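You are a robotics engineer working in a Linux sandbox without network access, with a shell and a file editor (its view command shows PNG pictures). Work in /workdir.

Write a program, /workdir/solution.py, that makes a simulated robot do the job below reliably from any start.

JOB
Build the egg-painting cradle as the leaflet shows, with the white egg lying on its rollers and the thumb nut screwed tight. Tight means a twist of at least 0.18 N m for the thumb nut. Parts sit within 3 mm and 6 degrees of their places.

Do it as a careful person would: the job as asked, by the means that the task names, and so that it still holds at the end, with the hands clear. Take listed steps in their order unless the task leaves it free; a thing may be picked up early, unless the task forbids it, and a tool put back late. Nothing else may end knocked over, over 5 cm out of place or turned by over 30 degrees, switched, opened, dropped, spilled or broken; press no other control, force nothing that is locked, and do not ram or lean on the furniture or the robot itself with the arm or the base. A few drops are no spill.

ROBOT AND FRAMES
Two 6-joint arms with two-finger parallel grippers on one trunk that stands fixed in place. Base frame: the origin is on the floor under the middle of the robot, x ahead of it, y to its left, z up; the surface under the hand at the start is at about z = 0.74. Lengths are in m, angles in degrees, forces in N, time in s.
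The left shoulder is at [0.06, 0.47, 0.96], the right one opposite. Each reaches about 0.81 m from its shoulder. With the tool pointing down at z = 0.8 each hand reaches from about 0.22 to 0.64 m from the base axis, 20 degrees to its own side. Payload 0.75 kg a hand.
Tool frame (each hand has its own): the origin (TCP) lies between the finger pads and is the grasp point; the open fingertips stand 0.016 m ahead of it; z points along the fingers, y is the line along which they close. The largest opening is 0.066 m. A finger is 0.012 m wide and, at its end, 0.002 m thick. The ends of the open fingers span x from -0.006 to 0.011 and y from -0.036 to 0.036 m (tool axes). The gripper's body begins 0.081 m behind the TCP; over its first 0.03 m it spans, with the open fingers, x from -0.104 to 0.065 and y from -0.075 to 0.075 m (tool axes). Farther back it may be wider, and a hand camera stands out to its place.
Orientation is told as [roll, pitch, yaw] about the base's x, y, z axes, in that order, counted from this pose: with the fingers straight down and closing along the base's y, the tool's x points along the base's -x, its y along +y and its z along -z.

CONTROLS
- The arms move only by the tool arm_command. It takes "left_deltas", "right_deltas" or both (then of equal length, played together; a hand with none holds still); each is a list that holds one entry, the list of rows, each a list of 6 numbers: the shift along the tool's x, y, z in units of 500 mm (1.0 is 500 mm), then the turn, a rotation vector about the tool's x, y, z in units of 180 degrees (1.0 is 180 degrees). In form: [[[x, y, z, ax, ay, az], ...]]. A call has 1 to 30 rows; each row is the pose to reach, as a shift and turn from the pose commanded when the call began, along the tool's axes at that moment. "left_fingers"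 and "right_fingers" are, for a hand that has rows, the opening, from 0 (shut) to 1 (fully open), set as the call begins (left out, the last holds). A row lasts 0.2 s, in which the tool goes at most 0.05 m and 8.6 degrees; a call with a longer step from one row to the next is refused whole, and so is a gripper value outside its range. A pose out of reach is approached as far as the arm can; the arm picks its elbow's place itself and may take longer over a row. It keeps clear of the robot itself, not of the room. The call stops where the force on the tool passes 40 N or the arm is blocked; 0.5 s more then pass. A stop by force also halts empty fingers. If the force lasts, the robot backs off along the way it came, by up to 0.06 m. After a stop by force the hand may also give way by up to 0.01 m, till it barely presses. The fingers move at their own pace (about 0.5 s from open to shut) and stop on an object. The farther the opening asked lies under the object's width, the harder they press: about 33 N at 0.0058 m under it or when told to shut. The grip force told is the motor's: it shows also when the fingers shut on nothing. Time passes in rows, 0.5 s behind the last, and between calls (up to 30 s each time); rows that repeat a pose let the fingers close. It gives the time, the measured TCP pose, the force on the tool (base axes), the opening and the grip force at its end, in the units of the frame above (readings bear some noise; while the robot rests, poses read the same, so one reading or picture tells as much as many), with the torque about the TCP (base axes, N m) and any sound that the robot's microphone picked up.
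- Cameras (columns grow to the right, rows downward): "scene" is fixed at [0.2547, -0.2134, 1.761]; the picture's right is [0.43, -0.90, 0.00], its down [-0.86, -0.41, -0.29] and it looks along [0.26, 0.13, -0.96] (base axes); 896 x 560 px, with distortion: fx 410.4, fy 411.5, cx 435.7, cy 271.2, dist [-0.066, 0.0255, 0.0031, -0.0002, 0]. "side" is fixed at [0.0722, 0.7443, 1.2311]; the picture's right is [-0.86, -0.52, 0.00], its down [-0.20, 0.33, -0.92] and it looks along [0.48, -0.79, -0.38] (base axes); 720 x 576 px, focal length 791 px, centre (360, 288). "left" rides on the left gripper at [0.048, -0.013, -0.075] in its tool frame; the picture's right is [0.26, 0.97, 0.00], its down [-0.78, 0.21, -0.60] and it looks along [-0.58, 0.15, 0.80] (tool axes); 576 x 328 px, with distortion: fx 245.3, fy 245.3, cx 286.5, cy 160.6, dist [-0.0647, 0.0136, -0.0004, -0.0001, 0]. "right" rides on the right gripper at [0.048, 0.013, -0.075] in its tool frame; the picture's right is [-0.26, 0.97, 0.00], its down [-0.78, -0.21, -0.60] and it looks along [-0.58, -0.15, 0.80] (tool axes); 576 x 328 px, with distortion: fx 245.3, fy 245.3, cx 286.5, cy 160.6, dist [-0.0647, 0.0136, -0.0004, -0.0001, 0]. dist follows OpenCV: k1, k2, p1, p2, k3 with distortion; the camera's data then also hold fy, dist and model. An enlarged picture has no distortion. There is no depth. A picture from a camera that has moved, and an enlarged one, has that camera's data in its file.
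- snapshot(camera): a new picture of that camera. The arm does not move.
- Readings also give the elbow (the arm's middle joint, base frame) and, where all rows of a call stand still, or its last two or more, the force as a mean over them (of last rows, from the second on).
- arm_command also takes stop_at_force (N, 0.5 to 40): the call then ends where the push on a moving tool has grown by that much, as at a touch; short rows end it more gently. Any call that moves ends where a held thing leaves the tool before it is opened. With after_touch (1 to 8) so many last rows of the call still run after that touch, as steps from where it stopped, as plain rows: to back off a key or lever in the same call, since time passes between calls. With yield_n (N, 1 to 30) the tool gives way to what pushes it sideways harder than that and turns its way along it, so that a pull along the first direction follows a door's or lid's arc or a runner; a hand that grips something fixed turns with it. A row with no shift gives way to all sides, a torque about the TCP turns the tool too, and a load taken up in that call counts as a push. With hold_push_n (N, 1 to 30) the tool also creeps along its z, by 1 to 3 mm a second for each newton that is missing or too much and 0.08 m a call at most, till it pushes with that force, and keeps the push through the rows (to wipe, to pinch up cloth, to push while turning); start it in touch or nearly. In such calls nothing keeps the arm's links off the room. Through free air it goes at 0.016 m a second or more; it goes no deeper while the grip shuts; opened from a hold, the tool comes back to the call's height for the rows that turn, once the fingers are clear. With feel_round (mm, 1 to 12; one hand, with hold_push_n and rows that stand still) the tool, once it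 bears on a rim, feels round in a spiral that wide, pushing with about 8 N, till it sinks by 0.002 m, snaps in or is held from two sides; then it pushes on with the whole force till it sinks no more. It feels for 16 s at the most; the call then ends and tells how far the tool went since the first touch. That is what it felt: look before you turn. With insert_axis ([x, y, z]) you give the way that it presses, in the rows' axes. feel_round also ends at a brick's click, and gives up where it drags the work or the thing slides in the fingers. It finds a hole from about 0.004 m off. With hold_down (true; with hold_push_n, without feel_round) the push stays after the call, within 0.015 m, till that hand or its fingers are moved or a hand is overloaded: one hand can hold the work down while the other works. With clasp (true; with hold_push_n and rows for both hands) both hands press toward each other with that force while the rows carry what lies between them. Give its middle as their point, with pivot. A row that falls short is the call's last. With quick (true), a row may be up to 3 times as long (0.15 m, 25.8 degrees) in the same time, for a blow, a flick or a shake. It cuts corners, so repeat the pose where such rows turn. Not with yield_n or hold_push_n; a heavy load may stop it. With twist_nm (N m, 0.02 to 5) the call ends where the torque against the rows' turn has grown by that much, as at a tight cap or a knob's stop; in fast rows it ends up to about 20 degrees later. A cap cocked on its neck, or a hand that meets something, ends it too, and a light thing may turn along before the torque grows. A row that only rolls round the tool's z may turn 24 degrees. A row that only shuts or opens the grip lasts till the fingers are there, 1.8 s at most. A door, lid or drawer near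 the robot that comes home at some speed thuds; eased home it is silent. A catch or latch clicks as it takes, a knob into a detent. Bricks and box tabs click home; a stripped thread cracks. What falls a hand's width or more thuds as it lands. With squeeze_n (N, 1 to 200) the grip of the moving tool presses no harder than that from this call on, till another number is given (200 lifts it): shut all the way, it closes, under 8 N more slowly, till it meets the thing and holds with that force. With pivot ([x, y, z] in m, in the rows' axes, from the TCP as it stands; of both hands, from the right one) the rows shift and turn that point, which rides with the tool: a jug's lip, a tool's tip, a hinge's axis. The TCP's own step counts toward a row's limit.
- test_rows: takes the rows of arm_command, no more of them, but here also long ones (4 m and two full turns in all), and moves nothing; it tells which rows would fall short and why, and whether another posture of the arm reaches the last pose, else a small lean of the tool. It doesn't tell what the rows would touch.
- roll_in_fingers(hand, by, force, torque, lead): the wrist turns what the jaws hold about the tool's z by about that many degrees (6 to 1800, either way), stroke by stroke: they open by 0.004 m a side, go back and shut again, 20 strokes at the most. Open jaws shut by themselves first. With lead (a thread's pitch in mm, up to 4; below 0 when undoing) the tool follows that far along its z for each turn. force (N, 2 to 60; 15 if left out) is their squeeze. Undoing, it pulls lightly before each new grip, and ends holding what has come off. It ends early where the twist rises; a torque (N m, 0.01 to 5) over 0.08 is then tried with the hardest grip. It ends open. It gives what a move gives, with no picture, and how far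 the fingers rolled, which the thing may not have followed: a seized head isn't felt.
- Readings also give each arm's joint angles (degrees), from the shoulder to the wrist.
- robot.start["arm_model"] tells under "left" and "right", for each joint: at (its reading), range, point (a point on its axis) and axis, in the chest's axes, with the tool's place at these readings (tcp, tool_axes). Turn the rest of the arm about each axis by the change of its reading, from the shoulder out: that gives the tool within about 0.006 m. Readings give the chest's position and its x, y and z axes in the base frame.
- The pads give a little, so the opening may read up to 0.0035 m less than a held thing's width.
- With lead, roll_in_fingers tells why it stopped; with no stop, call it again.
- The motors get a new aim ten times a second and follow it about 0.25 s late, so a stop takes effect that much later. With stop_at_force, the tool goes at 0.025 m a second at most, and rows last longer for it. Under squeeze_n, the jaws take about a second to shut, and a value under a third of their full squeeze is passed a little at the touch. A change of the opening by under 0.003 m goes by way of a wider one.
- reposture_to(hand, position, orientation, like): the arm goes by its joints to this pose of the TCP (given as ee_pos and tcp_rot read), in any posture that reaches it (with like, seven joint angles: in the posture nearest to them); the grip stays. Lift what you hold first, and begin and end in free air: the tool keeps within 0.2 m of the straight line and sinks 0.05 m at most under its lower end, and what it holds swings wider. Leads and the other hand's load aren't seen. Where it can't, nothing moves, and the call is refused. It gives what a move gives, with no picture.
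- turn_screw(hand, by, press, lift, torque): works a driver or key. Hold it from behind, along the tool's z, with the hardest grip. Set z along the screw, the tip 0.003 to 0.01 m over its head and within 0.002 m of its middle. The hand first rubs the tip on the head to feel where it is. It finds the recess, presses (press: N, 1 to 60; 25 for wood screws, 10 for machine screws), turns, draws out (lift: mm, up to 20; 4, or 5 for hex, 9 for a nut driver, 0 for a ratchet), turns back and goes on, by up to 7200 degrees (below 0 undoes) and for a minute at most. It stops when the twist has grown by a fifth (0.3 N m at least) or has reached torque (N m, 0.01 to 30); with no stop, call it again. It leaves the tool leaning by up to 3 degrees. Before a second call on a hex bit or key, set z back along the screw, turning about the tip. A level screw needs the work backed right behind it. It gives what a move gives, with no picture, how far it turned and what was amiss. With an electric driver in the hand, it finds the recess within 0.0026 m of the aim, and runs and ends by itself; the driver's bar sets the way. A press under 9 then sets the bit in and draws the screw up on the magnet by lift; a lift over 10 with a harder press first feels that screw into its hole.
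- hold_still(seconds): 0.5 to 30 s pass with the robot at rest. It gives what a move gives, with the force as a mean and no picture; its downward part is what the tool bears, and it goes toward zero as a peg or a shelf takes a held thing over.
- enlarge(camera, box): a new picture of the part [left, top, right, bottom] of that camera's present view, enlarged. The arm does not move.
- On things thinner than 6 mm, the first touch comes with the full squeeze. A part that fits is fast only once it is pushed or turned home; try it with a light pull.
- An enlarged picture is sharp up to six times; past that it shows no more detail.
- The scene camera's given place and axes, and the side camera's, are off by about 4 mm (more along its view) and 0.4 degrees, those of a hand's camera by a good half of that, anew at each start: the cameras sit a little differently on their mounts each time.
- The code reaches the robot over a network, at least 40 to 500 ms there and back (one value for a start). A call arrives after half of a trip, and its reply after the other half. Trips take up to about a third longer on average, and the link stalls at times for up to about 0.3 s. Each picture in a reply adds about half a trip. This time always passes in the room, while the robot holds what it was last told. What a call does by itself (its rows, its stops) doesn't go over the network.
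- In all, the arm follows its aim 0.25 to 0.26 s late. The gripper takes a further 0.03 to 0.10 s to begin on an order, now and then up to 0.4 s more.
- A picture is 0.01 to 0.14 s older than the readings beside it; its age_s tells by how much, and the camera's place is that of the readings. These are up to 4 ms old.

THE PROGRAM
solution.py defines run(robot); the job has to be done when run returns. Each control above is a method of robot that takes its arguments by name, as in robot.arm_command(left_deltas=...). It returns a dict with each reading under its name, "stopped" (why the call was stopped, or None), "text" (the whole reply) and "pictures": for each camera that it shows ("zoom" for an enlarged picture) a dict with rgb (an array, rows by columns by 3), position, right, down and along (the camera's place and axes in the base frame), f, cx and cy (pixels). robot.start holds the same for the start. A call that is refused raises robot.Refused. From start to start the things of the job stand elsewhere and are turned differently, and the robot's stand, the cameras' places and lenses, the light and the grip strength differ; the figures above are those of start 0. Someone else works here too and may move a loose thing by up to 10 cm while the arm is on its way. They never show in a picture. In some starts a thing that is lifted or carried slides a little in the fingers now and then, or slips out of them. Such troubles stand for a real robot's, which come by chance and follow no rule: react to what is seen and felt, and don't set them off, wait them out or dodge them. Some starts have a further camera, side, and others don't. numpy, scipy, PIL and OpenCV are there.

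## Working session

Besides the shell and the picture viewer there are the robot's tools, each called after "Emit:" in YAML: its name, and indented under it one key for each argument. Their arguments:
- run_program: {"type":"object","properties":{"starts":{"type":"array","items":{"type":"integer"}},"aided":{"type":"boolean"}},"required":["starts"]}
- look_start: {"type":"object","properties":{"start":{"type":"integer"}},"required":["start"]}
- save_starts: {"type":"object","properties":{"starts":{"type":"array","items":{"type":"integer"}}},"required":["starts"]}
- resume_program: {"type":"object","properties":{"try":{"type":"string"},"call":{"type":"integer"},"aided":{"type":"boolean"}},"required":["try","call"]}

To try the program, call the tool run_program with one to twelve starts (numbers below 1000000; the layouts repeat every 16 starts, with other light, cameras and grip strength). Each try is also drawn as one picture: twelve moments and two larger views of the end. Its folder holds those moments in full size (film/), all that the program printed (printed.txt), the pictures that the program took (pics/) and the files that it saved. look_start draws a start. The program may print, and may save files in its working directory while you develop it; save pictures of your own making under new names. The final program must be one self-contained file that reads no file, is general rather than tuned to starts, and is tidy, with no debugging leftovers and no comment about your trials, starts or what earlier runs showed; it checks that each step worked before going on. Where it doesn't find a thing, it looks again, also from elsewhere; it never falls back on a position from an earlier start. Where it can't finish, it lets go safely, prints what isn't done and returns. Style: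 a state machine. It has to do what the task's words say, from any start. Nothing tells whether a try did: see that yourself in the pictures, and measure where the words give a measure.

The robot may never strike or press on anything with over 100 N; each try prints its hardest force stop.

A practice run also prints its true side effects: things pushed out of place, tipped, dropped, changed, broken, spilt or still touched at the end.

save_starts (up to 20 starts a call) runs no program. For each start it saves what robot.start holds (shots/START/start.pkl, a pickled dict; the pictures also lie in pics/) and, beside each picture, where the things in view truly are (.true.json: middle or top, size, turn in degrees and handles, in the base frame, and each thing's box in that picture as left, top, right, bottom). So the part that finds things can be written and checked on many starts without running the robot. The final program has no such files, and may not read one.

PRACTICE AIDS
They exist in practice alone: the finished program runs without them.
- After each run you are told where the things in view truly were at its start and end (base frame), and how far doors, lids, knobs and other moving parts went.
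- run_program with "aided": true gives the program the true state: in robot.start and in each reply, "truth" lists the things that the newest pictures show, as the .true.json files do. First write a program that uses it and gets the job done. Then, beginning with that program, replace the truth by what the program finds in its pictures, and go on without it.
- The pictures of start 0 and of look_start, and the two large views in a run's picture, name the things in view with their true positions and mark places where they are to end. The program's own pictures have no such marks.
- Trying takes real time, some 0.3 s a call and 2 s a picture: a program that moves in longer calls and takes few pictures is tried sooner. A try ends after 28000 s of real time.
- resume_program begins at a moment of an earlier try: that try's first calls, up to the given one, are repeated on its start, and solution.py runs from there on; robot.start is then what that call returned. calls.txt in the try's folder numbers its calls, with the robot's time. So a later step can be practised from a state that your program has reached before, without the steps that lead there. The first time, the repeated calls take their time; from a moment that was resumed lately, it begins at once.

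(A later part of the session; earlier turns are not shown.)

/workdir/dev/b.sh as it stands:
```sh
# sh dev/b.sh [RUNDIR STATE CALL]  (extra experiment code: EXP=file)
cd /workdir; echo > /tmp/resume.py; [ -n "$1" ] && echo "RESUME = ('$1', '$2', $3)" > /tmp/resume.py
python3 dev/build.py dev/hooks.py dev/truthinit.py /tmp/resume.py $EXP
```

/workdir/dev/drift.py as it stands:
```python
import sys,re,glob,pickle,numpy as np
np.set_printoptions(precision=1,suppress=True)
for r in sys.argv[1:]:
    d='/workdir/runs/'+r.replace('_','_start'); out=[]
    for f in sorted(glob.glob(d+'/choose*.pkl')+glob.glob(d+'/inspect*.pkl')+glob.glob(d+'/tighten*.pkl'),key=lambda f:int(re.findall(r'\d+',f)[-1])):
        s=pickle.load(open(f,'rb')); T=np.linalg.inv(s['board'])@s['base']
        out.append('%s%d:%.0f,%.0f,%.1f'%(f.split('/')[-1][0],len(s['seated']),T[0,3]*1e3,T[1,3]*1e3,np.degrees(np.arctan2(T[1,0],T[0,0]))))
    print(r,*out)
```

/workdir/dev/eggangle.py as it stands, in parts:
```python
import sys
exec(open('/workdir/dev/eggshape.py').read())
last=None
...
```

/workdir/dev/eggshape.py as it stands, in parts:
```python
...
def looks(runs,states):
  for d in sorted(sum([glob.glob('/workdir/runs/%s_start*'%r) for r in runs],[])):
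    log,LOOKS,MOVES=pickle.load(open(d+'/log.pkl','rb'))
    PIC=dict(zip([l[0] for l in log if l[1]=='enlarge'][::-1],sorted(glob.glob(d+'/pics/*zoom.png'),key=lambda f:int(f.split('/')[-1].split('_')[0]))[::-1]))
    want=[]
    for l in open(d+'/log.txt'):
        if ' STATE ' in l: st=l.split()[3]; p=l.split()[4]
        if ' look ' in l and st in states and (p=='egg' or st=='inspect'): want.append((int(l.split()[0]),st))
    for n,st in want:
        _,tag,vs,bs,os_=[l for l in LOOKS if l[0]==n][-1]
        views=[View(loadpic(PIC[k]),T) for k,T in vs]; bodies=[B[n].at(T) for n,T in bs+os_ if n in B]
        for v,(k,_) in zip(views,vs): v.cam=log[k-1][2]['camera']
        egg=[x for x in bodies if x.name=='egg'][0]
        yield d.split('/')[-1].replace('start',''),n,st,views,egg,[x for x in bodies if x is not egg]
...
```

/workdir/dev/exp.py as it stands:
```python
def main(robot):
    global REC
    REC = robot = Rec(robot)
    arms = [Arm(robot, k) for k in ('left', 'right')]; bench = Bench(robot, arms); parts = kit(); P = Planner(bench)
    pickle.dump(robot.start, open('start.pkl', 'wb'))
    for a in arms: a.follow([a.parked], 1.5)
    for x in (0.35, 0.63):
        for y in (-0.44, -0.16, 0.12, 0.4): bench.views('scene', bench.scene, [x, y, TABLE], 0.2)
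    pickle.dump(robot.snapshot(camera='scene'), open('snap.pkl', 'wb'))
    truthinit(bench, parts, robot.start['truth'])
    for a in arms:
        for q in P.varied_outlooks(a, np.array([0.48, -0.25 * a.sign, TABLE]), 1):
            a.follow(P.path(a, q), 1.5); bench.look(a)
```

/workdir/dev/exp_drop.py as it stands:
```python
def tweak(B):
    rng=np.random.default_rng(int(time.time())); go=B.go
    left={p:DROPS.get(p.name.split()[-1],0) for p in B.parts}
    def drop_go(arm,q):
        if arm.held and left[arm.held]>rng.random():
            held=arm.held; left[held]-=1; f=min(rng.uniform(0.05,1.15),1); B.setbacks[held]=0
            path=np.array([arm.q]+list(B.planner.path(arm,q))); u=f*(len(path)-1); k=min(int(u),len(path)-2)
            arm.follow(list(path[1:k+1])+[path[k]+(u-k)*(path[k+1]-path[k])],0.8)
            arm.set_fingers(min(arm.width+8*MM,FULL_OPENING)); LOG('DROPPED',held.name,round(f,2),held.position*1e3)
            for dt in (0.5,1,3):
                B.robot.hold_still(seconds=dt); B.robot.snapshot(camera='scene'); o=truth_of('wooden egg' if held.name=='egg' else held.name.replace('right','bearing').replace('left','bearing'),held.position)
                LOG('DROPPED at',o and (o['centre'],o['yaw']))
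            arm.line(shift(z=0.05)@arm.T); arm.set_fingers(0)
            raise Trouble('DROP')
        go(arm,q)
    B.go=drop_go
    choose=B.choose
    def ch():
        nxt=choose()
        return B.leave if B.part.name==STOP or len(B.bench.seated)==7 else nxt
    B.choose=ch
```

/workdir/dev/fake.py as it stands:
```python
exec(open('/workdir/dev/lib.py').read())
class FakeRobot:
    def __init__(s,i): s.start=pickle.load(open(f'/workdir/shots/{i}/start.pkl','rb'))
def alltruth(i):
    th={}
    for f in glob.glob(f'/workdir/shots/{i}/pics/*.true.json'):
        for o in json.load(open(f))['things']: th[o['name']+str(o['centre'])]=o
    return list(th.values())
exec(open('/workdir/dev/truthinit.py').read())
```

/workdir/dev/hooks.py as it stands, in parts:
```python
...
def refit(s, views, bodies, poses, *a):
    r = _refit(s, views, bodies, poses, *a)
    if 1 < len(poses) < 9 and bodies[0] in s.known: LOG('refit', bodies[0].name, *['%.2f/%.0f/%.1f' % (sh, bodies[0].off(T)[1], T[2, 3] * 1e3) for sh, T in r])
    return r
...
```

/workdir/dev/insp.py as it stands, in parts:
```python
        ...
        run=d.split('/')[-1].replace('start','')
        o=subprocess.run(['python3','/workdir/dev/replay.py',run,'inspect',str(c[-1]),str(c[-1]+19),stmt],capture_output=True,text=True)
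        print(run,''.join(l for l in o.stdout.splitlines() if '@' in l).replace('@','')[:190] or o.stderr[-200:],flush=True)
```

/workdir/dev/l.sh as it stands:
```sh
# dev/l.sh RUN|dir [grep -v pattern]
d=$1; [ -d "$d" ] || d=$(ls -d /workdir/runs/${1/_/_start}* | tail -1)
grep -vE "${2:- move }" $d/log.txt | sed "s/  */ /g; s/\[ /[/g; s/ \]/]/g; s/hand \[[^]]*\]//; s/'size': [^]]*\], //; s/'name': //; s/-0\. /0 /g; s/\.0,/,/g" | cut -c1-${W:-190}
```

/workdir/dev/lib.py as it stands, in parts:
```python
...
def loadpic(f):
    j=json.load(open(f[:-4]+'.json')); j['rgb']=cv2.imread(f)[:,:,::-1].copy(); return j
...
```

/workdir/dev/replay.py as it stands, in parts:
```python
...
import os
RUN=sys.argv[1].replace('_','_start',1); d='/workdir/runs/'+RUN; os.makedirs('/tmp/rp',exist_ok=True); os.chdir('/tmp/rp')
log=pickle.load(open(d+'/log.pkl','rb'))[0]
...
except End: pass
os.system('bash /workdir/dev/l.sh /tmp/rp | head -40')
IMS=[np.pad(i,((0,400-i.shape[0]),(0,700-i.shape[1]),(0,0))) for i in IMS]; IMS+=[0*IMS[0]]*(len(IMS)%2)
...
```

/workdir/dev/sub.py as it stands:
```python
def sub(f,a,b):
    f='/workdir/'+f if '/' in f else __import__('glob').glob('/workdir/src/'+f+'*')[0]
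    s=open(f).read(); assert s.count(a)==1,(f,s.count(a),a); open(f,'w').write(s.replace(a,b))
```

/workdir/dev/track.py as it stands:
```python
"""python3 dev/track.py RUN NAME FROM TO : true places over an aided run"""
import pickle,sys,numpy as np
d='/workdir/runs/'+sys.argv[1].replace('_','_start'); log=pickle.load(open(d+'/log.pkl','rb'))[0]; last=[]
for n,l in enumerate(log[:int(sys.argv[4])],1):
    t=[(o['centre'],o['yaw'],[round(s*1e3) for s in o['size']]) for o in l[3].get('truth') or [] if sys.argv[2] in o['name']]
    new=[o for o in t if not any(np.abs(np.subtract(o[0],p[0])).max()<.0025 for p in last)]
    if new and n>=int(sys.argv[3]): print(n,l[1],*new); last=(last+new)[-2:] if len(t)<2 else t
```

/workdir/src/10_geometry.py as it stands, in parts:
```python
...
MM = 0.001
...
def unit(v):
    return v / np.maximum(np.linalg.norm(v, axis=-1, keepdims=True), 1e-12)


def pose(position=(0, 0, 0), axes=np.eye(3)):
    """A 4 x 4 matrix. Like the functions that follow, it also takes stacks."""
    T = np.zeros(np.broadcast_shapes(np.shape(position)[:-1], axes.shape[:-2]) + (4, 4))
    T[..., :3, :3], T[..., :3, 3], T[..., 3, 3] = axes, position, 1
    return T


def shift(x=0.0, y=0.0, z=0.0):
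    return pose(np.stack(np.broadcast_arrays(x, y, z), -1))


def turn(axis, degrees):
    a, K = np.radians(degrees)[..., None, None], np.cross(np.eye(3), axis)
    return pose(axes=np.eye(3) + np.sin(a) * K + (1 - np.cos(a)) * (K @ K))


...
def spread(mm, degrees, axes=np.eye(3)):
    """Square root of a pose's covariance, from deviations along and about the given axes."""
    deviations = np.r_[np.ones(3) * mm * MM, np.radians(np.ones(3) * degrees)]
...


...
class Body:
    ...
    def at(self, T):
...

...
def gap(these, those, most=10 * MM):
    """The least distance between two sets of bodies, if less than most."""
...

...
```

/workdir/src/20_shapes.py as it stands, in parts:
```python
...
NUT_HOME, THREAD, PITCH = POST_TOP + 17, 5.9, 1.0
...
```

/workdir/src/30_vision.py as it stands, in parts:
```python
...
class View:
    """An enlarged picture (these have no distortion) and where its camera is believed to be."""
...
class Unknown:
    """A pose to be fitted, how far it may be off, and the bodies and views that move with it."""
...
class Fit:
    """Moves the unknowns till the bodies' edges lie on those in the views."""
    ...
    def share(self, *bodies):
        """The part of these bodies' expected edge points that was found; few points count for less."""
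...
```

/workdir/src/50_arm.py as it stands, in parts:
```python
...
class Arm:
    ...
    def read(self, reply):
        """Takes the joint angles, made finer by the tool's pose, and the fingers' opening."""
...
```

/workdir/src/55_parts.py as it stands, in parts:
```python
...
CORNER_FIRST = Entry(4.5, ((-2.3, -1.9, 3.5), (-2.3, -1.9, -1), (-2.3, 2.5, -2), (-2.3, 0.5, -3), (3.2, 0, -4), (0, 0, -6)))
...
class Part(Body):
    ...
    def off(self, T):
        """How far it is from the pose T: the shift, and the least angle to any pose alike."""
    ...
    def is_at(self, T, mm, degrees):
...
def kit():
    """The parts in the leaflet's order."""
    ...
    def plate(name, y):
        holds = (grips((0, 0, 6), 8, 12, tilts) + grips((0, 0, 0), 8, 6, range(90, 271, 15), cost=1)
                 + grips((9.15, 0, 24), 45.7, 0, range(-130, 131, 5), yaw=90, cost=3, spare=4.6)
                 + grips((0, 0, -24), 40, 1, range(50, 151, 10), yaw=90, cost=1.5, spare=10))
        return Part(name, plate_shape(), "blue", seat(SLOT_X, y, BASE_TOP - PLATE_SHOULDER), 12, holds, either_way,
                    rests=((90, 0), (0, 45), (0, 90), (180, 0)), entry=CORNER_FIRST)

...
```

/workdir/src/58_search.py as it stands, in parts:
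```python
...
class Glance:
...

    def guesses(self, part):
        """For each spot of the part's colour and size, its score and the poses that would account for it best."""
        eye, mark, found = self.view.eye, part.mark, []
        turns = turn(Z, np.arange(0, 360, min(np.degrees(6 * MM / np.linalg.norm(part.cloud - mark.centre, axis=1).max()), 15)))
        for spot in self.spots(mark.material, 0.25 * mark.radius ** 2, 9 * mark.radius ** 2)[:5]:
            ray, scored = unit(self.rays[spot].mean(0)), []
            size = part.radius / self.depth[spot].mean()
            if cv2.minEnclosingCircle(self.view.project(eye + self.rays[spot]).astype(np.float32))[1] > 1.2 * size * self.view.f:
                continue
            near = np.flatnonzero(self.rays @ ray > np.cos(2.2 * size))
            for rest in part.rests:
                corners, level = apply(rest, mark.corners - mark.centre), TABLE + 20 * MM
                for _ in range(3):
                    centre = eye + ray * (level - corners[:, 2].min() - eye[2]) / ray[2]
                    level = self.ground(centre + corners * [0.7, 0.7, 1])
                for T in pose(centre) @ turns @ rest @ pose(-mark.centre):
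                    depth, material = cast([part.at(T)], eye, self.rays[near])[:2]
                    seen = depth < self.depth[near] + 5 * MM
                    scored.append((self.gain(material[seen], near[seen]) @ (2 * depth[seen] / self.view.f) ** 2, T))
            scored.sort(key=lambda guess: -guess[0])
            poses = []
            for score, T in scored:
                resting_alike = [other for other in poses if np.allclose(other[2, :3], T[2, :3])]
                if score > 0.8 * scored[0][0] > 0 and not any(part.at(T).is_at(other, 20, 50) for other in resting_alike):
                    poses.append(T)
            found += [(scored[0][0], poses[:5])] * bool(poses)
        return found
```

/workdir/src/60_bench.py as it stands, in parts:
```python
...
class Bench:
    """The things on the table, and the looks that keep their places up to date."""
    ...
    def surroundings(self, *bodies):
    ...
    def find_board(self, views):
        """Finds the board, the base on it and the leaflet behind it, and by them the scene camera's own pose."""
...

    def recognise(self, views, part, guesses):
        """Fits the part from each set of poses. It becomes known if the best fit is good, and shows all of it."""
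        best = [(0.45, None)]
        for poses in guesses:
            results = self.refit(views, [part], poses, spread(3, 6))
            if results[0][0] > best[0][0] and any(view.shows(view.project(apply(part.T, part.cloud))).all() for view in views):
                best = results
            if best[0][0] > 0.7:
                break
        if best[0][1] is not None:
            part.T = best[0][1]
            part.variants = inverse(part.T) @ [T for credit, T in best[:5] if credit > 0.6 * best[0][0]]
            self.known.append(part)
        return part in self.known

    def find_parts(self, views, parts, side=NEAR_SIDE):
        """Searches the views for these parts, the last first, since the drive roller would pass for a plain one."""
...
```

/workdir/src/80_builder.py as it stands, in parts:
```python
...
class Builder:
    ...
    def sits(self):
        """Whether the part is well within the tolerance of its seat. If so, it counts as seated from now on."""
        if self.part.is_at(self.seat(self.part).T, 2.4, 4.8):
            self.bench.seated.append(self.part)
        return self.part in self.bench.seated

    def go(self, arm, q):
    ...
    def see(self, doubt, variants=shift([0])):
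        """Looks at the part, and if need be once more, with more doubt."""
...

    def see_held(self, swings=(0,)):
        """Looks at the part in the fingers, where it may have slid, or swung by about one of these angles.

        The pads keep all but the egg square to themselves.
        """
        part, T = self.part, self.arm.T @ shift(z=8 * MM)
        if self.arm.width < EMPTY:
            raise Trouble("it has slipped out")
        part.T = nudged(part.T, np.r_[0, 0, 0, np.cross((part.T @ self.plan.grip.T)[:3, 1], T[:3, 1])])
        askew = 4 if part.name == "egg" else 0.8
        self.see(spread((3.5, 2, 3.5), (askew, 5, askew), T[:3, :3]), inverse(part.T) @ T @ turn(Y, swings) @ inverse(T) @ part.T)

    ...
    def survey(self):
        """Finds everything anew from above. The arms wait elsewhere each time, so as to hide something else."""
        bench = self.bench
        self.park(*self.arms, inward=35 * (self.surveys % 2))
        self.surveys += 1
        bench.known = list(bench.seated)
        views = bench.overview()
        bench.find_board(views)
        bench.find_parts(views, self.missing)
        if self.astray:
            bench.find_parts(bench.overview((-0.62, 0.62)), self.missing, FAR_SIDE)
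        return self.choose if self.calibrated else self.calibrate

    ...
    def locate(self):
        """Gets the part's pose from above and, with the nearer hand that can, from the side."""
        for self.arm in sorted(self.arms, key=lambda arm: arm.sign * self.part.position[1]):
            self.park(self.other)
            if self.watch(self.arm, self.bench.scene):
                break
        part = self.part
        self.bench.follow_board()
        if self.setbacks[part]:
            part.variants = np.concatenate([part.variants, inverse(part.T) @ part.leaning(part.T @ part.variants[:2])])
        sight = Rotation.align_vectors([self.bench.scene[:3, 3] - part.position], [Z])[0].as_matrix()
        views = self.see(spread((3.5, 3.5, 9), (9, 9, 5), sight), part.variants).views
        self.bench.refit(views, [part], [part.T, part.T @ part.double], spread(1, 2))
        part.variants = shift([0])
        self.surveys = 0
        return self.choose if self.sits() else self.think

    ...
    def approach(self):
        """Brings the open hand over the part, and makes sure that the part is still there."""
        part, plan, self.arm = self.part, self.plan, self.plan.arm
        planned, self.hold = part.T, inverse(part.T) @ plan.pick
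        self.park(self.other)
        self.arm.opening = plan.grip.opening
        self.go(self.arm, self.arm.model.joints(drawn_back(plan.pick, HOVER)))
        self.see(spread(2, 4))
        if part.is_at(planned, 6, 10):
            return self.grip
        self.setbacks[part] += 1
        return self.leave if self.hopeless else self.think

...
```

View /tmp/m.png

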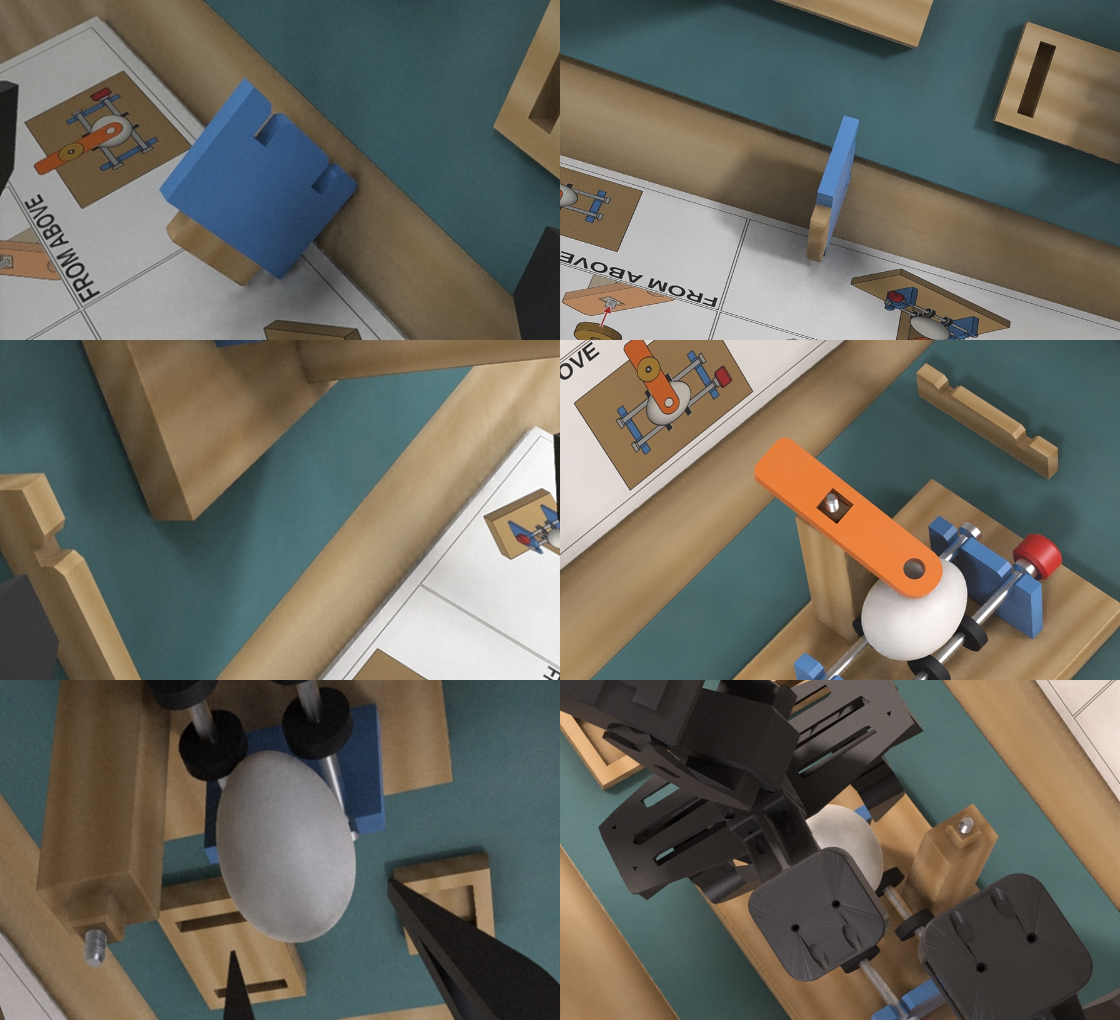

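```bash
cd /workdir && cat > /tmp/e.py <<'E'
exec(open('/workdir/dev/sub.py').read())
sub('55', '''(180, 0)), entry=CORNER_FIRST)''', '''(180, 0)), double=shift(z=12 * MM) @ turn(X, 180), entry=CORNER_FIRST)''')
sub('58', '''    def guesses(self, part):''', '''    def perches(self, part, poses):
        """The poses drawn toward the eye as far as the part would still lie on something, where there is such a thing."""
        for T in poses:
            raised = pose(np.outer(np.arange(0.14, 0.015, -0.01), unit(self.view.eye - T[:3, 3]))) @ T
            yield from itertools.islice((R for R in raised if gap([part.at(R)], self.bodies, MM) < MM), 1)

    def guesses(self, part):''')
sub('58', "found += [(scored[0][0], poses[:5])] * bool(poses)", "found += [(scored[0][0], [*poses[:5], *self.perches(part, poses[:5])])] * bool(poses)")
sub('60', '''    def recognise(self''', '''    def recheck(self, views):
        """Forgets the parts last seated if they have since been knocked off."""
        while self.seated:
            fit = Fit(views, [Unknown(self.seated[-1].T, spread(0.3, 0.3), self.seated[-1:])], self.seated[-1:],
                      self.surroundings(self.seated[-1]))
            if fit.share() > 0.2 or fit.expected[self.seated[-1]] < 30:
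                return
            self.known.remove(self.seated.pop())

    def recognise(self''')
sub('80', '''        bench.find_board(views)
        bench.find_parts(views, self.missing)''', '''        bench.find_board(views)
        bench.recheck(views)
        bench.find_parts(views, self.missing)''')
E
python3 /tmp/e.py; grep -n "def gap" -A8 src/10_geometry.py
cat > dev/relocate.py <<'E'
"""replays every survey+locate that followed a drop"""
import subprocess,glob,re,sys
stmt='''
_rc=Bench.recheck
def rc(s,views):
    o=[]
    for p in s.seated:
        q=p.at(p.T); f=Fit(views,[Unknown(q.T,spread(.3,.3),[q])],[q],s.surroundings(p)); o.append('%.2f/%d'%(f.share(),f.expected[q]))
    for p in kit()[len(s.seated):][:1]:
        q=p.at(s.base.T@p.seat); f=Fit(views,[Unknown(q.T,spread(.3,.3),[q])],[q],s.surroundings(p)); o.append('next %.2f/%d'%(f.share(),f.expected[q]))
    print('@',*o[-2:]); _rc(s,views)
Bench.recheck=rc
'''
for run in sys.argv[1:]:
    d='/workdir/runs/'+run.replace('_','_start'); L=[l.split() for l in open(d+'/log.txt') if ' STATE ' in l or 'TROUBLE' in l]
    for k,l in enumerate(L):
        if l[3]=='DROP' or 'left' in l and 'held' in l:
            a=[x for x in L[k:k+3] if x[3]=='survey']; b=[x for x in L[k+4:] if x[3] in('think','recover','choose')]
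            if not a or not b: continue
            o=subprocess.run(['python3','/workdir/dev/replay.py',run,'survey',a[0][0],b[0][0],stmt],capture_output=True,text=True)
            r=[x for x in o.stdout.splitlines() if ' refit ' in x][-1:]+[x for x in o.stdout.splitlines() if ' off ' in x or 'TROUBLE' in x or '@' in x]
            print(run,a[0][0],re.sub(r'(\d\.\d)\d(?=[ \]])',r'\1',' | '.join(re.sub(r'^\d+ \d+ |refit | w \S+','',x) for x in r))[:200] or o.stderr[-300:],flush=True)
E
sed -i "s#os.makedirs('/tmp/rp',exist_ok=True); os.chdir('/tmp/rp')#RP='/tmp/rp'+os.environ.get('RP',''); os.makedirs(RP,exist_ok=True); os.chdir(RP)#; s#os.system('bash /workdir/dev/l.sh /tmp/rp | head -40')#os.system('bash /workdir/dev/l.sh '+RP+' | head -40')#" dev/replay.py
export OPENBLAS_NUM_THREADS=1; (RP=1 timeout 570 python3 dev/relocate.py 031_129 031_131 031_139 031_134 > /tmp/1.txt & RP=2 timeout 570 python3 dev/relocate.py 031_140 031_142 > /tmp/2.txt; wait); cat /tmp/1.txt /tmp/2.txt
```

```text
174:def gap(these, those, most=10 * MM):
175-    """The least distance between two sets of bodies, if less than most."""
176-    for a, b in itertools.product(these, those):
177-        most = b.distance(a, a.distance(b, most))
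178-    return most
179-
180-
181-def cast(bodies, eye, rays):
182-    """Distance, material, patch number and normal of the first surface on each unit ray."""
031_129 81 right plate 0.70/0/755.8 0.56/180/756.9 | off [-123.8 29.1 -27.2] 116.5 vs truth [-14.7 8.2 1.7] -231 | @ next 0.00/66
031_129 181 left plate 0.80/0/787.3 0.46/180/799.2 | off [41.7 105.3 4.2] 0.6 vs truth [-15.8 7.8 -0.7] 90 | @ 0.94/74 next 0.00/65
031_129 289 plain roller 0.75/0/751.5 0.74/0/751.5 | off [-181.3 -163.5 -51.5] 28.5 vs truth [-15.8 7.8 0.4] -180 | @ 0.88/62 next 0.01/203
031_129 396 drive roller 0.63/0/751.5 0.48/180/751.5 | off [-178.3 -226.2 -51.5] 40.0 vs truth [-15.7 6.9 0.4] 1 | @ 0.71/200 next 0.05/214
031_129 504 egg 0.94/0/831.0 0.52/178/830.2 | off [0.4 2.2 1.6] 14.0 vs truth [-15.7 8.4 -0.0] -1 | @ 0.68/206 next 0.46/88
031_129 614 pen guide 0.72/0/818.4 0.49/180/818.4 | off [-23.4 -48.8 -52.5] 9.0 vs truth [-15.5 7.8 0.4] 90 | @ 0.94/98 next 0.00/125
031_129 713 thumb nut 0.88/0/747.5 0.81/180/751.5 | off [-179.3 8.3 -141.3] 0.3 vs truth [-15.6 8.0 0.5] -35 | @ 0.94/130 next 0.14/64
031_131 77 right plate 0.81/0/772.4 0.55/180/772.4 | off [-153.3 79.6 -10.6] 91.3 vs truth [-21.1 13.9 0.3] 230 | @ next 0.00/79
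031_131 223 plain roller 0.39/0/783.0 0.38/0/782.9 | off [-12.8 -62.7 -20.0] 12.4 vs truth [-11.5 9.4 -0.0] 0 | @ 0.69/80 next 0.04/198
031_139 81 right plate 0.81/0/773.3 0.70/180/773.4 | off [-276.6 144.4 -9.6] 90.3 vs truth [-5.4 -3.4 1.3] 195 | @ next 0.00/88
031_139 178 left plate 0.69/0/781.9 0.41/180/785.5 | off [-12.7 118.3 2.5] 108.3 vs truth [-3.1 -3.4 3.5] 268 | @ 0.62/83 next 0.00/82
031_139 333 plain roller 0.72/0/827.2 0.71/0/827.2 | off [0.4 -1.4 24.1] 0.8 vs truth [6.9 -4.3 0.1] 180 | @ 0.62/92 next 0.31/186
031_139 412 right plate 0.79/0/770.3 0.67/180/770.3 | off [0.4 23.4 -12.6] 90.3 vs truth [6.8 -3.4 0.3] -130 | @ 0.03/93 next 0.08/188
031_134 79 right plate 0.76/0/783.4 0.53/180/777.4 | off [158.8 122.4 0.3] 119.8 vs truth [3.7 3.7 1.3] 100 | TROUBLE no hand can get at it | @ next 0.00/70
031_140 142 right plate 0.95/0/768.9 0.46/180/780.6 | off [-234.1 207.1 -14.1] 43.1 vs truth [-8.7 3.4 -0.1] -90 | @ next 0.00/79
031_140 300 plain roller 0.77/0/798.4 0.76/0/798.3 | off [-46.5 -11.0 -4.6] 26.2 vs truth [-8.3 2.2 0.3] 180 | @ 0.93/84 next 0.01/182
031_140 401 drive roller 0.70/0/757.6 0.47/180/757.6 | off [-77.9 -60.9 -45.3] 23.1 vs truth [-8.6 2.4 0.6] 0 | @ 0.68/177 next 0.05/199
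031_140 504 egg 0.76/0/833.1 0.42/179/833.2 | off [-0.3 2.2 3.8] 3.1 vs truth [-9.1 3.5 3.1] -1 | off [-0.8 2.7 5.1] 3.5 vs truth [-9.7 4.0 4.4] 0 | @ 0.58/193 next 0.76/89
031_140 622 pen guide 0.90/0/875.5 0.57/180/875.6 | off [-1.1 0.6 4.4] 22.0 vs truth [-7.8 1.8 0.4] 93 | off [-1.1 0.6 4.5] 22.1 vs truth [-7.8 1.8 0.5] 93 | @ 0.61/87 next 0.36/175
031_142 81 right plate 0.72/0/775.4 0.35/180/787.4 | off [55.8 183.1 -7.5] 0.5 vs truth [-2.6 -4.3 0.4] 90 | @ next 0.00/74
031_142 243 left plate 0.87/0/769.2 0.52/180/769.4 | off [15.4 1.5 -13.8] 88.7 vs truth [-2.3 -2.4 -0.8] 60 | @ 0.93/70 next 0.00/78
031_142 386 plain roller 0.76/0/797.5 0.76/0/797.5 | off [-29.7 -23.3 -5.4] 26.0 vs truth [-3.2 -3.7 0.5] 0 | @ 0.94/81 next 0.00/185
031_142 428 plain roller 0.75/0/803.8 0.74/0/803.8 | off [0.4 -1.1 0.7] 0.2 vs truth [-2.8 -3.7 -0.2] -1 | @ 0.84/80 next 0.73/172
031_142 476 drive roller 0.65/0/751.9 0.49/180/752.0 | off [-153.2 -50.3 -51.0] 12.0 vs truth [-3.4 -3.5 0.9] 0 | @ 0.80/184 next 0.00/211
031_142 581 egg 0.95/0/830.8 0.62/177/831.4 | off [-0.9 33.2 1.5] 39.4 vs truth [-2.2 -3.6 -0.2] -1 | @ 0.57/203 next 0.02/94
```

```bash
cd /workdir && for s in 131 139; do grep " off \|plan \|STATE \(locate\|release\)" runs/031_start$s/log.txt | awk '$1>70 && $1<290' | grep -A2 "STATE" | grep -v "^--" | sed "s/  */ /g; s/cpu.*//; s/\[ /[/g; s/\([0-9]\.[0-9]\)[0-9]\( \|\]\)/\1\2/g" | cut -d' ' -f1,3- | cut -c1-100 | head -$([ $s = 131 ] && echo 10 || echo 22); echo; done
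```

```text
81 STATE locate right plate 
90 off [-153.3 79.6 -10.6] 91.4 w 65.7 vs truth [-21.1 13.9 0.3] 233
90 plan 1.4 left [-53. 56. 58. -12. 84. -31.] w 8 [-0.9 0. -0.4] [-15. -50. 43.]
127 STATE release right plate 
135 off [0.2 -1.2 0.3] 0.5 w 16.0 vs truth [-11.0 9.2 -11.6] 269
135 STATE locate left plate 
145 off [66.3 165.0 -5.6] 0.2 w 66.1 vs truth [-9.6 9.2 0.3] 90
145 plan 0.1 left [-30. 38. 89. 14. 37. 144.] w 8 [-0.2 0. -0.9] [-15. 50. 43.]
178 STATE release left plate 
186 off [0.0 -1.3 1.1] 2.6 w 16.7 vs truth [-10.5 8.0 0.1] 270

85 STATE locate right plate 
94 off [-276.6 144.4 -9.6] 90.3 w 66.0 vs truth [-5.4 -3.4 1.3] 195
94 plan 1.3 right [62. 57. 55. 18. 78. 53.] w 8 [-0.9 0. -0.3] [-15. -50. 43.]
132 STATE release right plate 
140 off [0.5 -0.3 0.3] 0.8 w 16.9 vs truth [6.6 -3.9 -11.6] 270
140 STATE locate left plate 
150 off [65.8 164.8 -6.0] 1.6 w 66.0 vs truth [7.2 -3.7 -0.0] 90
150 plan 4.7 left [-17. 58. 60. -58. 63. -75.] w 46 [0. 0.8 -0.5] [-15. 50. 43.]
182 STATE locate left plate 
191 off [-12.7 118.3 2.5] 108.3 w 66.0 vs truth [-3.1 -3.4 3.5] 268
191 plan 1.7 left [-47. 47. 72. 31. 46. 119.] w 8 [-0.7 0. 0.7] [-227. 73. 32.]
231 STATE release left plate 
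240 off [-212.7 23.1 -10.7] 119.9 w 16.9 vs truth [6.3 7.4 0.2] 76
240 STATE locate left plate 
249 off [-212.7 22.4 -9.7] 118.6 w 65.6 vs truth [6.3 6.6 1.2] 277
249 plan 0.8 right [58. 40. 89. 17. 36. 136.] w 8 [-0.9 0. -0.3] [-15. 50. 43.]
```

```bash
cd /workdir && H=400 W=2000 python3 dev/ov.py 031_131 90 2>&1 | tail -3; cp /tmp/m.png /tmp/m1.png;  H=400 W=2000 python3 dev/ov.py 031_139 94; python3 -c "
import cv2,numpy as np
a,b=cv2.imread('/tmp/m1.png'),cv2.imread('/tmp/m.png')
f=lambda x:np.hstack([x[:400,702:1404],x[400:800,:640]]) if len(x)>400 else x[:,702:2044]
cv2.imwrite('/tmp/m.png',np.vstack([f(a),f(b)]))"
```

```text
(no output)
```

View /tmp/m.png

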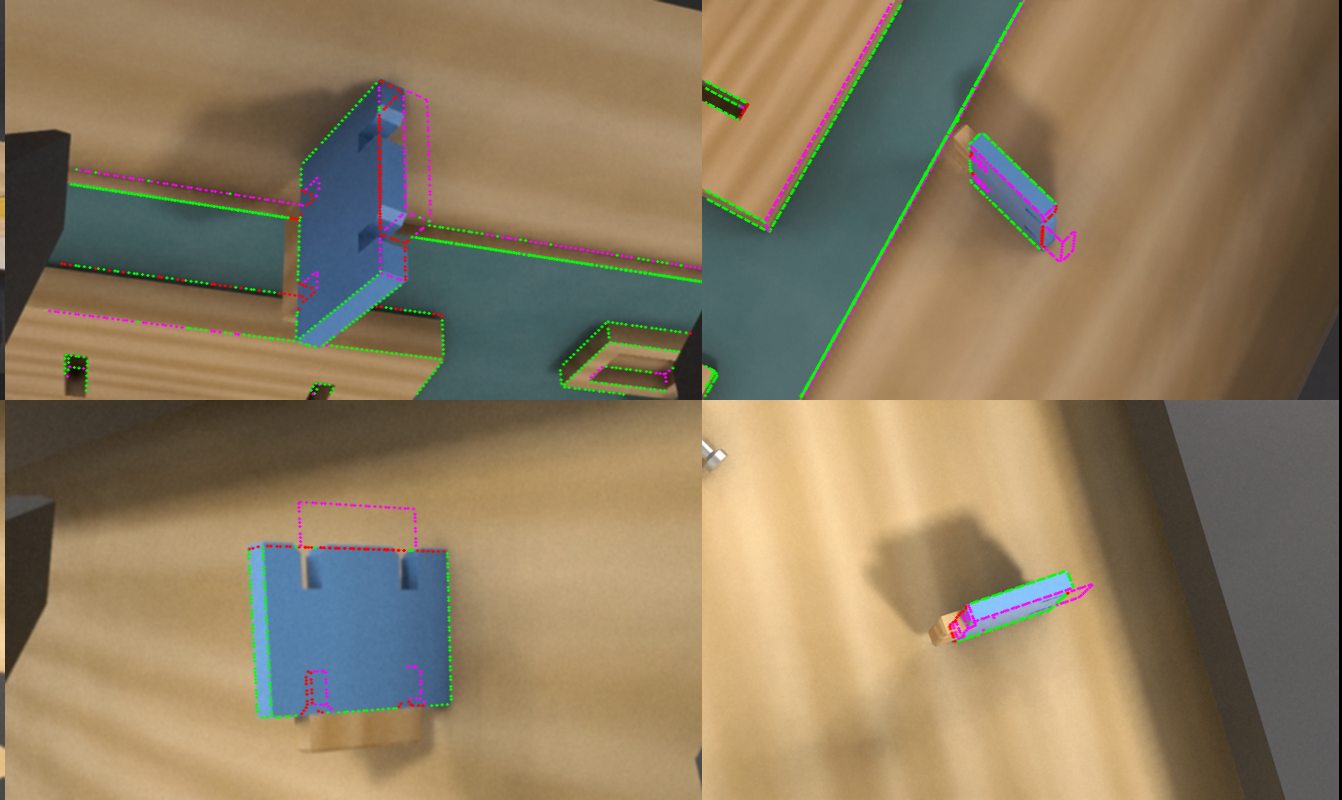

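```bash
cd /workdir && cat > /tmp/db.py <<'E'
import sys
exec(open('/workdir/dev/eggshape.py').read())
for d in sorted(sum([glob.glob('/workdir/runs/%s_start*'%r) for r in sys.argv[1:]],[])):
    log,LOOKS,MOVES=pickle.load(open(d+'/log.pkl','rb'))
    PIC=dict(zip([l[0] for l in log if l[1]=='enlarge'][::-1],sorted(glob.glob(d+'/pics/*zoom.png'),key=lambda f:int(f.split('/')[-1].split('_')[0]))[::-1])); out=[]
    for l in open(d+'/log.txt'):
        if ' STATE ' in l: st=l.split()[3]; name=' '.join(l.split()[4:-4])
        if ' look ' in l and st=='release' and name!='plain roller':
            _,tag,vs,bs,os_=[x for x in LOOKS if x[0]==int(l.split()[0])][-1]
            views=[View(loadpic(PIC[k]),T) for k,T in vs]; bodies=[B[n].at(T) for n,T in bs+os_ if n in B]; p=[x for x in bodies if x.name==name][0]
            b.surroundings=lambda *but:[x for x in bodies if x not in but]; b.obstacles=lambda *but:[b.table]+[x for x in bodies if x not in but and x.name not in('palm','finger','forearm')]
            T=p.T; out.append('%s %.2f/%.2f'%(name.split()[-1][0],b.refit(views,[p],[T],spread(1,2))[0][0],b.refit(views,[p],[T@p.double],spread(1,2))[0][0]))
    print(d.split('/')[-1].replace('start',''),*[o.replace('0.','.') for o in out],flush=True)
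E
export OPENBLAS_NUM_THREADS=1; (python3 /tmp/db.py 031 > /tmp/1.txt & python3 /tmp/db.py 029 026 > /tmp/2.txt; wait); cat /tmp/1.txt /tmp/2.txt
```

```text
031_129 p .72/.35 p .93/.58 r .76/.55 e .81/.46 g .88/.48 n .73/.56
031_131 p .69/.83 p .79/.37
031_134
031_139 p .55/.82 p .66/.89 p .69/.81
031_140 p .97/.59 p .89/.53 p .73/.52 r .70/.56 e .84/.49
031_142 p .91/.45 p .81/.39 p .85/.55 p .90/.36 r .79/.68 e .81/.60
026_81 p .73/.49 p .82/.43 r .66/.56 e .80/.48 g .80/.58 n .75/.49
026_84 p .83/.49 p .87/.52 r .76/.59 e .93/.66 g .85/.58 n .82/.64
026_86 p .80/.56 p .87/.44 p .85/.47 r .66/.54 e .90/.52 g .91/.56 n .84/.68
026_90 p .86/.53 p .72/.54 r .69/.61 e .84/.51 g .81/.58 n .82/.57
026_92 p .97/.56 p .93/.54 p .83/.48 r .74/.60 e .94/.54 g .85/.64 n .73/.55
026_93 p .69/.59 p .91/.59 r .83/.60 e .97/.47 e .93/.60 g .73/.58 g .80/.53 n .74/.46
026_94 p .88/.45 p .86/.52 p .88/.46 r .76/.57 e .87/.54 g .91/.48 n .82/.62
026_95 p .92/.52 p .86/.50 p .88/.42 r .76/.64 e .87/.55 g .83/.60 n .80/.64
029_112 p .93/.49 p .88/.43 r .74/.52 e .87/.62 g .85/.54 n .84/.61
029_114 p .88/.43 p .87/.47 r .70/.59 e .81/.53 g .78/.58 g .85/.61 n .85/.64
029_117 p .90/.49 p .84/.42 p .89/.47
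029_120 p .76/.47 p .90/.43 p .91/.42 r .65/.51 e .81/.51 g .86/.49 n .81/.67
029_123 p .90/.53 p .88/.47 p .80/.31 r .67/.61 e .99/.55 e .92/.61 g .82/.59 n .78/.66
029_124 p .98/.61 p .83/.45 p .69/.50 r .72/.62 e .87/.53 g .87/.60 n .80/.57
```

```bash
cd /workdir && cat > /tmp/e.py <<'E'
exec(open('/workdir/dev/sub.py').read())
sub('80', '''        views = self.see(spread((3.5, 3.5, 9), (9, 9, 5), sight), part.variants).views
        self.bench.refit(views, [part], [part.T, part.T @ part.double], spread(1, 2))
''', '''        self.see_loose(spread((3.5, 3.5, 9), (9, 9, 5), sight), part.variants)
''')
sub('80', '''        self.see(spread(2, 4))
        if not self.sits():''', '''        self.see_loose(spread(2, 4))
        if not self.sits():''')
sub('80', '''    def see_held(self''', '''    def see_loose(self, doubt, variants=shift([0])):
        """Looks at the part where it lies, and makes sure which way round it is."""
        part, views = self.part, self.see(doubt, variants).views
        self.bench.refit(views, [part], [part.T, part.T @ part.double], spread(1, 2))

    def see_held(self''')
sub('80', '''        """Whether the part is well within the tolerance of its seat. If so, it counts as seated from now on."""
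        if self.part.is_at(self.seat(self.part).T, 2.4, 4.8):
            self.bench.seated.append(self.part)
        return self.part in self.bench.seated
''', '''        """Whether the part is well within the tolerance of its seat, the nut anywhere on its thread. If so, it counts as seated."""
        part, seat = self.part, self.seat(self.part).T
        run_down = np.clip((seat - part.T)[2, 3], 0, THREAD * MM if part.sweep else 0)
        if part.is_at(shift(z=-run_down) @ seat, 2.4, 4.8):
            self.bench.seated.append(part)
        return part in self.bench.seated
''')
E
python3 /tmp/e.py; cp /tmp/db.py dev/doubles.py; export OPENBLAS_NUM_THREADS=1; for s in 112 124; do c=$(grep "STATE survey thumb" runs/029_start$s/log.txt | tail -1 | cut -d' ' -f1); python3 dev/replay.py 029_$s survey $c $((c+6)) "$(python3 -c "exec(open('dev/relocate.py').read().split('for run in')[0]); print(stmt)")" | grep "@"; done; python3 dev/drift.py 029_112 029_114 029_120 029_123 029_124 | cut -c1-260; grep " stroke" runs/029_start112/log.txt | sed 's/  */ /g' | awk 'NR%4==0' | cut -c1-80 | head -14; grep "screwing" runs/029_start1*/log.txt | sed 's/  */ /g' | cut -c5-130; for s in 129 140 142; do grep " off \|STATE \(lower\|release\)" runs/031_start$s/log.txt | awk '/STATE lower (plain|drive|egg)/{f=1; printf "\n%s:", $5; next} /STATE/{f=0} f{sub(/.*off \[ */,""); printf " %s", $2}'; done
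```

```text
@ 0.95/88 0.89/40
@ 0.90/154 0.74/63
029_112 c0:-0,0,-0.0 c1:1,-0,0.1 c2:-0,-0,0.2 c3:0,-0,0.2 c3:0,1,0.2 c4:0,0,0.2 c5:0,-0,0.2 c5:0,0,0.3 c5:0,0,0.2 c6:1,-0,-0.0 c7:5,-3,-0.4 c7:-4,6,5.6 t7:-2,3,5.2 i7:-3,3,5.2
029_114 c0:-0,0,0.0 c1:0,-0,0.1 c2:1,-1,-0.0 c3:1,-0,-0.2 c4:1,-0,-0.1 c5:1,-1,-0.1 c5:2,-2,0.2 c6:4,-3,0.3 c7:6,-4,2.2 t7:2,-3,4.4 i7:1,-3,4.1
029_120 c0:-0,0,-0.0 c0:0,-0,0.0 c1:1,-0,0.2 c2:1,-0,0.3 c3:1,-0,0.2 c4:1,-0,0.1 c5:1,-0,0.3 c6:1,-0,0.2 c6:1,-0,0.2 c7:2,-1,-0.4 t7:-1,1,-3.0 i7:-2,1,-3.6
029_123 c0:-0,0,-0.1 c0:1,0,-0.0 c1:1,1,-0.3 c2:0,0,-0.0 c3:0,0,0.0 c4:-1,0,-0.3 c4:-0,0,-0.3 c5:0,0,0.0 c6:1,1,0.2 c7:3,-1,1.6 t7:-0,-0,2.9 i7:-2,-1,1.8
029_124 c0:0,0,-0.1 c0:0,-0,-0.1 c1:-1,-1,-0.3 c2:-1,-1,-0.2 c3:-1,-1,-0.2 c4:-1,-1,-0.2 c5:-1,-1,-0.2 c6:-0,-4,-0.8 c7:2,-5,-0.2 c7:8,0,3.9 t7:1,-3,0.9 i7:1,-3,0.7
610 1021 stroke 200.0 None drift [ 1.87 -1.29 -0.56] -0.4
651 1100 stroke 400.0 None drift [ 0.68 -0.03 -1.11] 0.0
694 1183 stroke 600.0 None drift [ 0.65 1.04 -1.67] 1.4
734 1263 stroke 800.0 None drift [-0.59 2.55 -2.22] 2.8
779 1348 stroke 1000.0 None drift [-1.14 3.05 -2.78] 3.3
823 1432 stroke 1200.0 None drift [-2.57 4.59 -3.33] 4.6
866 1514 stroke 1400.0 None drift [-2.29 5.56 -3.89] 5.6
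907 1594 stroke 1600.0 None drift [-3.26 6.76 -4.44] 6.4
948 1673 stroke 1800.0 None drift [-3.97 7.46 -5. ] 6.7
995 1760 stroke 2000.0 None drift [-4.96 8.4 -5.56] 7.4
1037 1842 stroke 2200.0 None drift [-5.13 8.58 -6.03] 7.7
1093 1963 stroke 2366.6666666666665 [0.36] drift [ 1.34 -3.69 0. ] 5.2
/029_start112/log.txt:567 939 screwing left [ 0.66 -0.24 -0.71] [-46. 46. 59. 30. 38. -45.] [2.7, 1.4, 13.7]
/029_start112/log.txt:1053 1890 screwing left [ 0.63 -0.23 -0.74] [-47. 45. 60. 34. 43. -54.] [5.6, 4.2, 14.3]
/029_start114/log.txt:682 1142 screwing left [ 0.67 -0. -0.74] [-53. 47. 55. 39. 59. -69.] [6.8, 5.2, 15.0]
/029_start120/log.txt:539 1017 screwing right [ 0.12 0.66 -0.74] [ 38. 45. 60. 32. 50. -62.] [3.3, -6.1, 13.6]
/029_start123/log.txt:576 1138 screwing right [ 0.12 0.66 -0.74] [ 28. 48. 54. 40. 56. -70.] [7.0, -3.0, 15.7]
/029_start124/log.txt:571 1065 screwing right [ 0.37 0.64 -0.67] [ 34. 54. 45. 28. 40. -41.] [6.5, -5.4, 18.2]
/029_start124/log.txt:900 1704 screwing right [ 0.39 0.67 -0.63] [ 33. 58. 39. 35. 42. -47.] [7.3, -6.2, 13.9]

plain: -0.98 -0.43
drive: 1.91 1.22 0.51
egg: -1.45 0.26
plain: 0.89 0.45
drive: 1.25 0.09
egg: 1.22 0.83 0.61
drive: 1.35 0.13
egg: 32.98Traceback (most recent call last):
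  File "/workdir/dev/replay.py", line 42, in <module>
    IMS=[np.pad(i,((0,400-i.shape[0]),(0,700-i.shape[1]),(0,0))) for i in IMS]; IMS+=[0*IMS[0]]*(len(IMS)%2)
                                                                                        ~~~^^^
IndexError: list index out of range
Traceback (most recent call last):
  File "/workdir/dev/replay.py", line 42, in <module>
    IMS=[np.pad(i,((0,400-i.shape[0]),(0,700-i.shape[1]),(0,0))) for i in IMS]; IMS+=[0*IMS[0]]*(len(IMS)%2)
                                                                                        ~~~^^^
IndexError: list index out of range
```

```bash
cd /workdir; (echo "DROPS={'egg':1.5,'roller':1.0,'plate':0.9,'guide':1.5,'nut':1.8}; STOP=''"; cat dev/exp_drop.py) > /tmp/exp.py; EXP=/tmp/exp.py sh dev/b.sh
```

```text
(no output)
```

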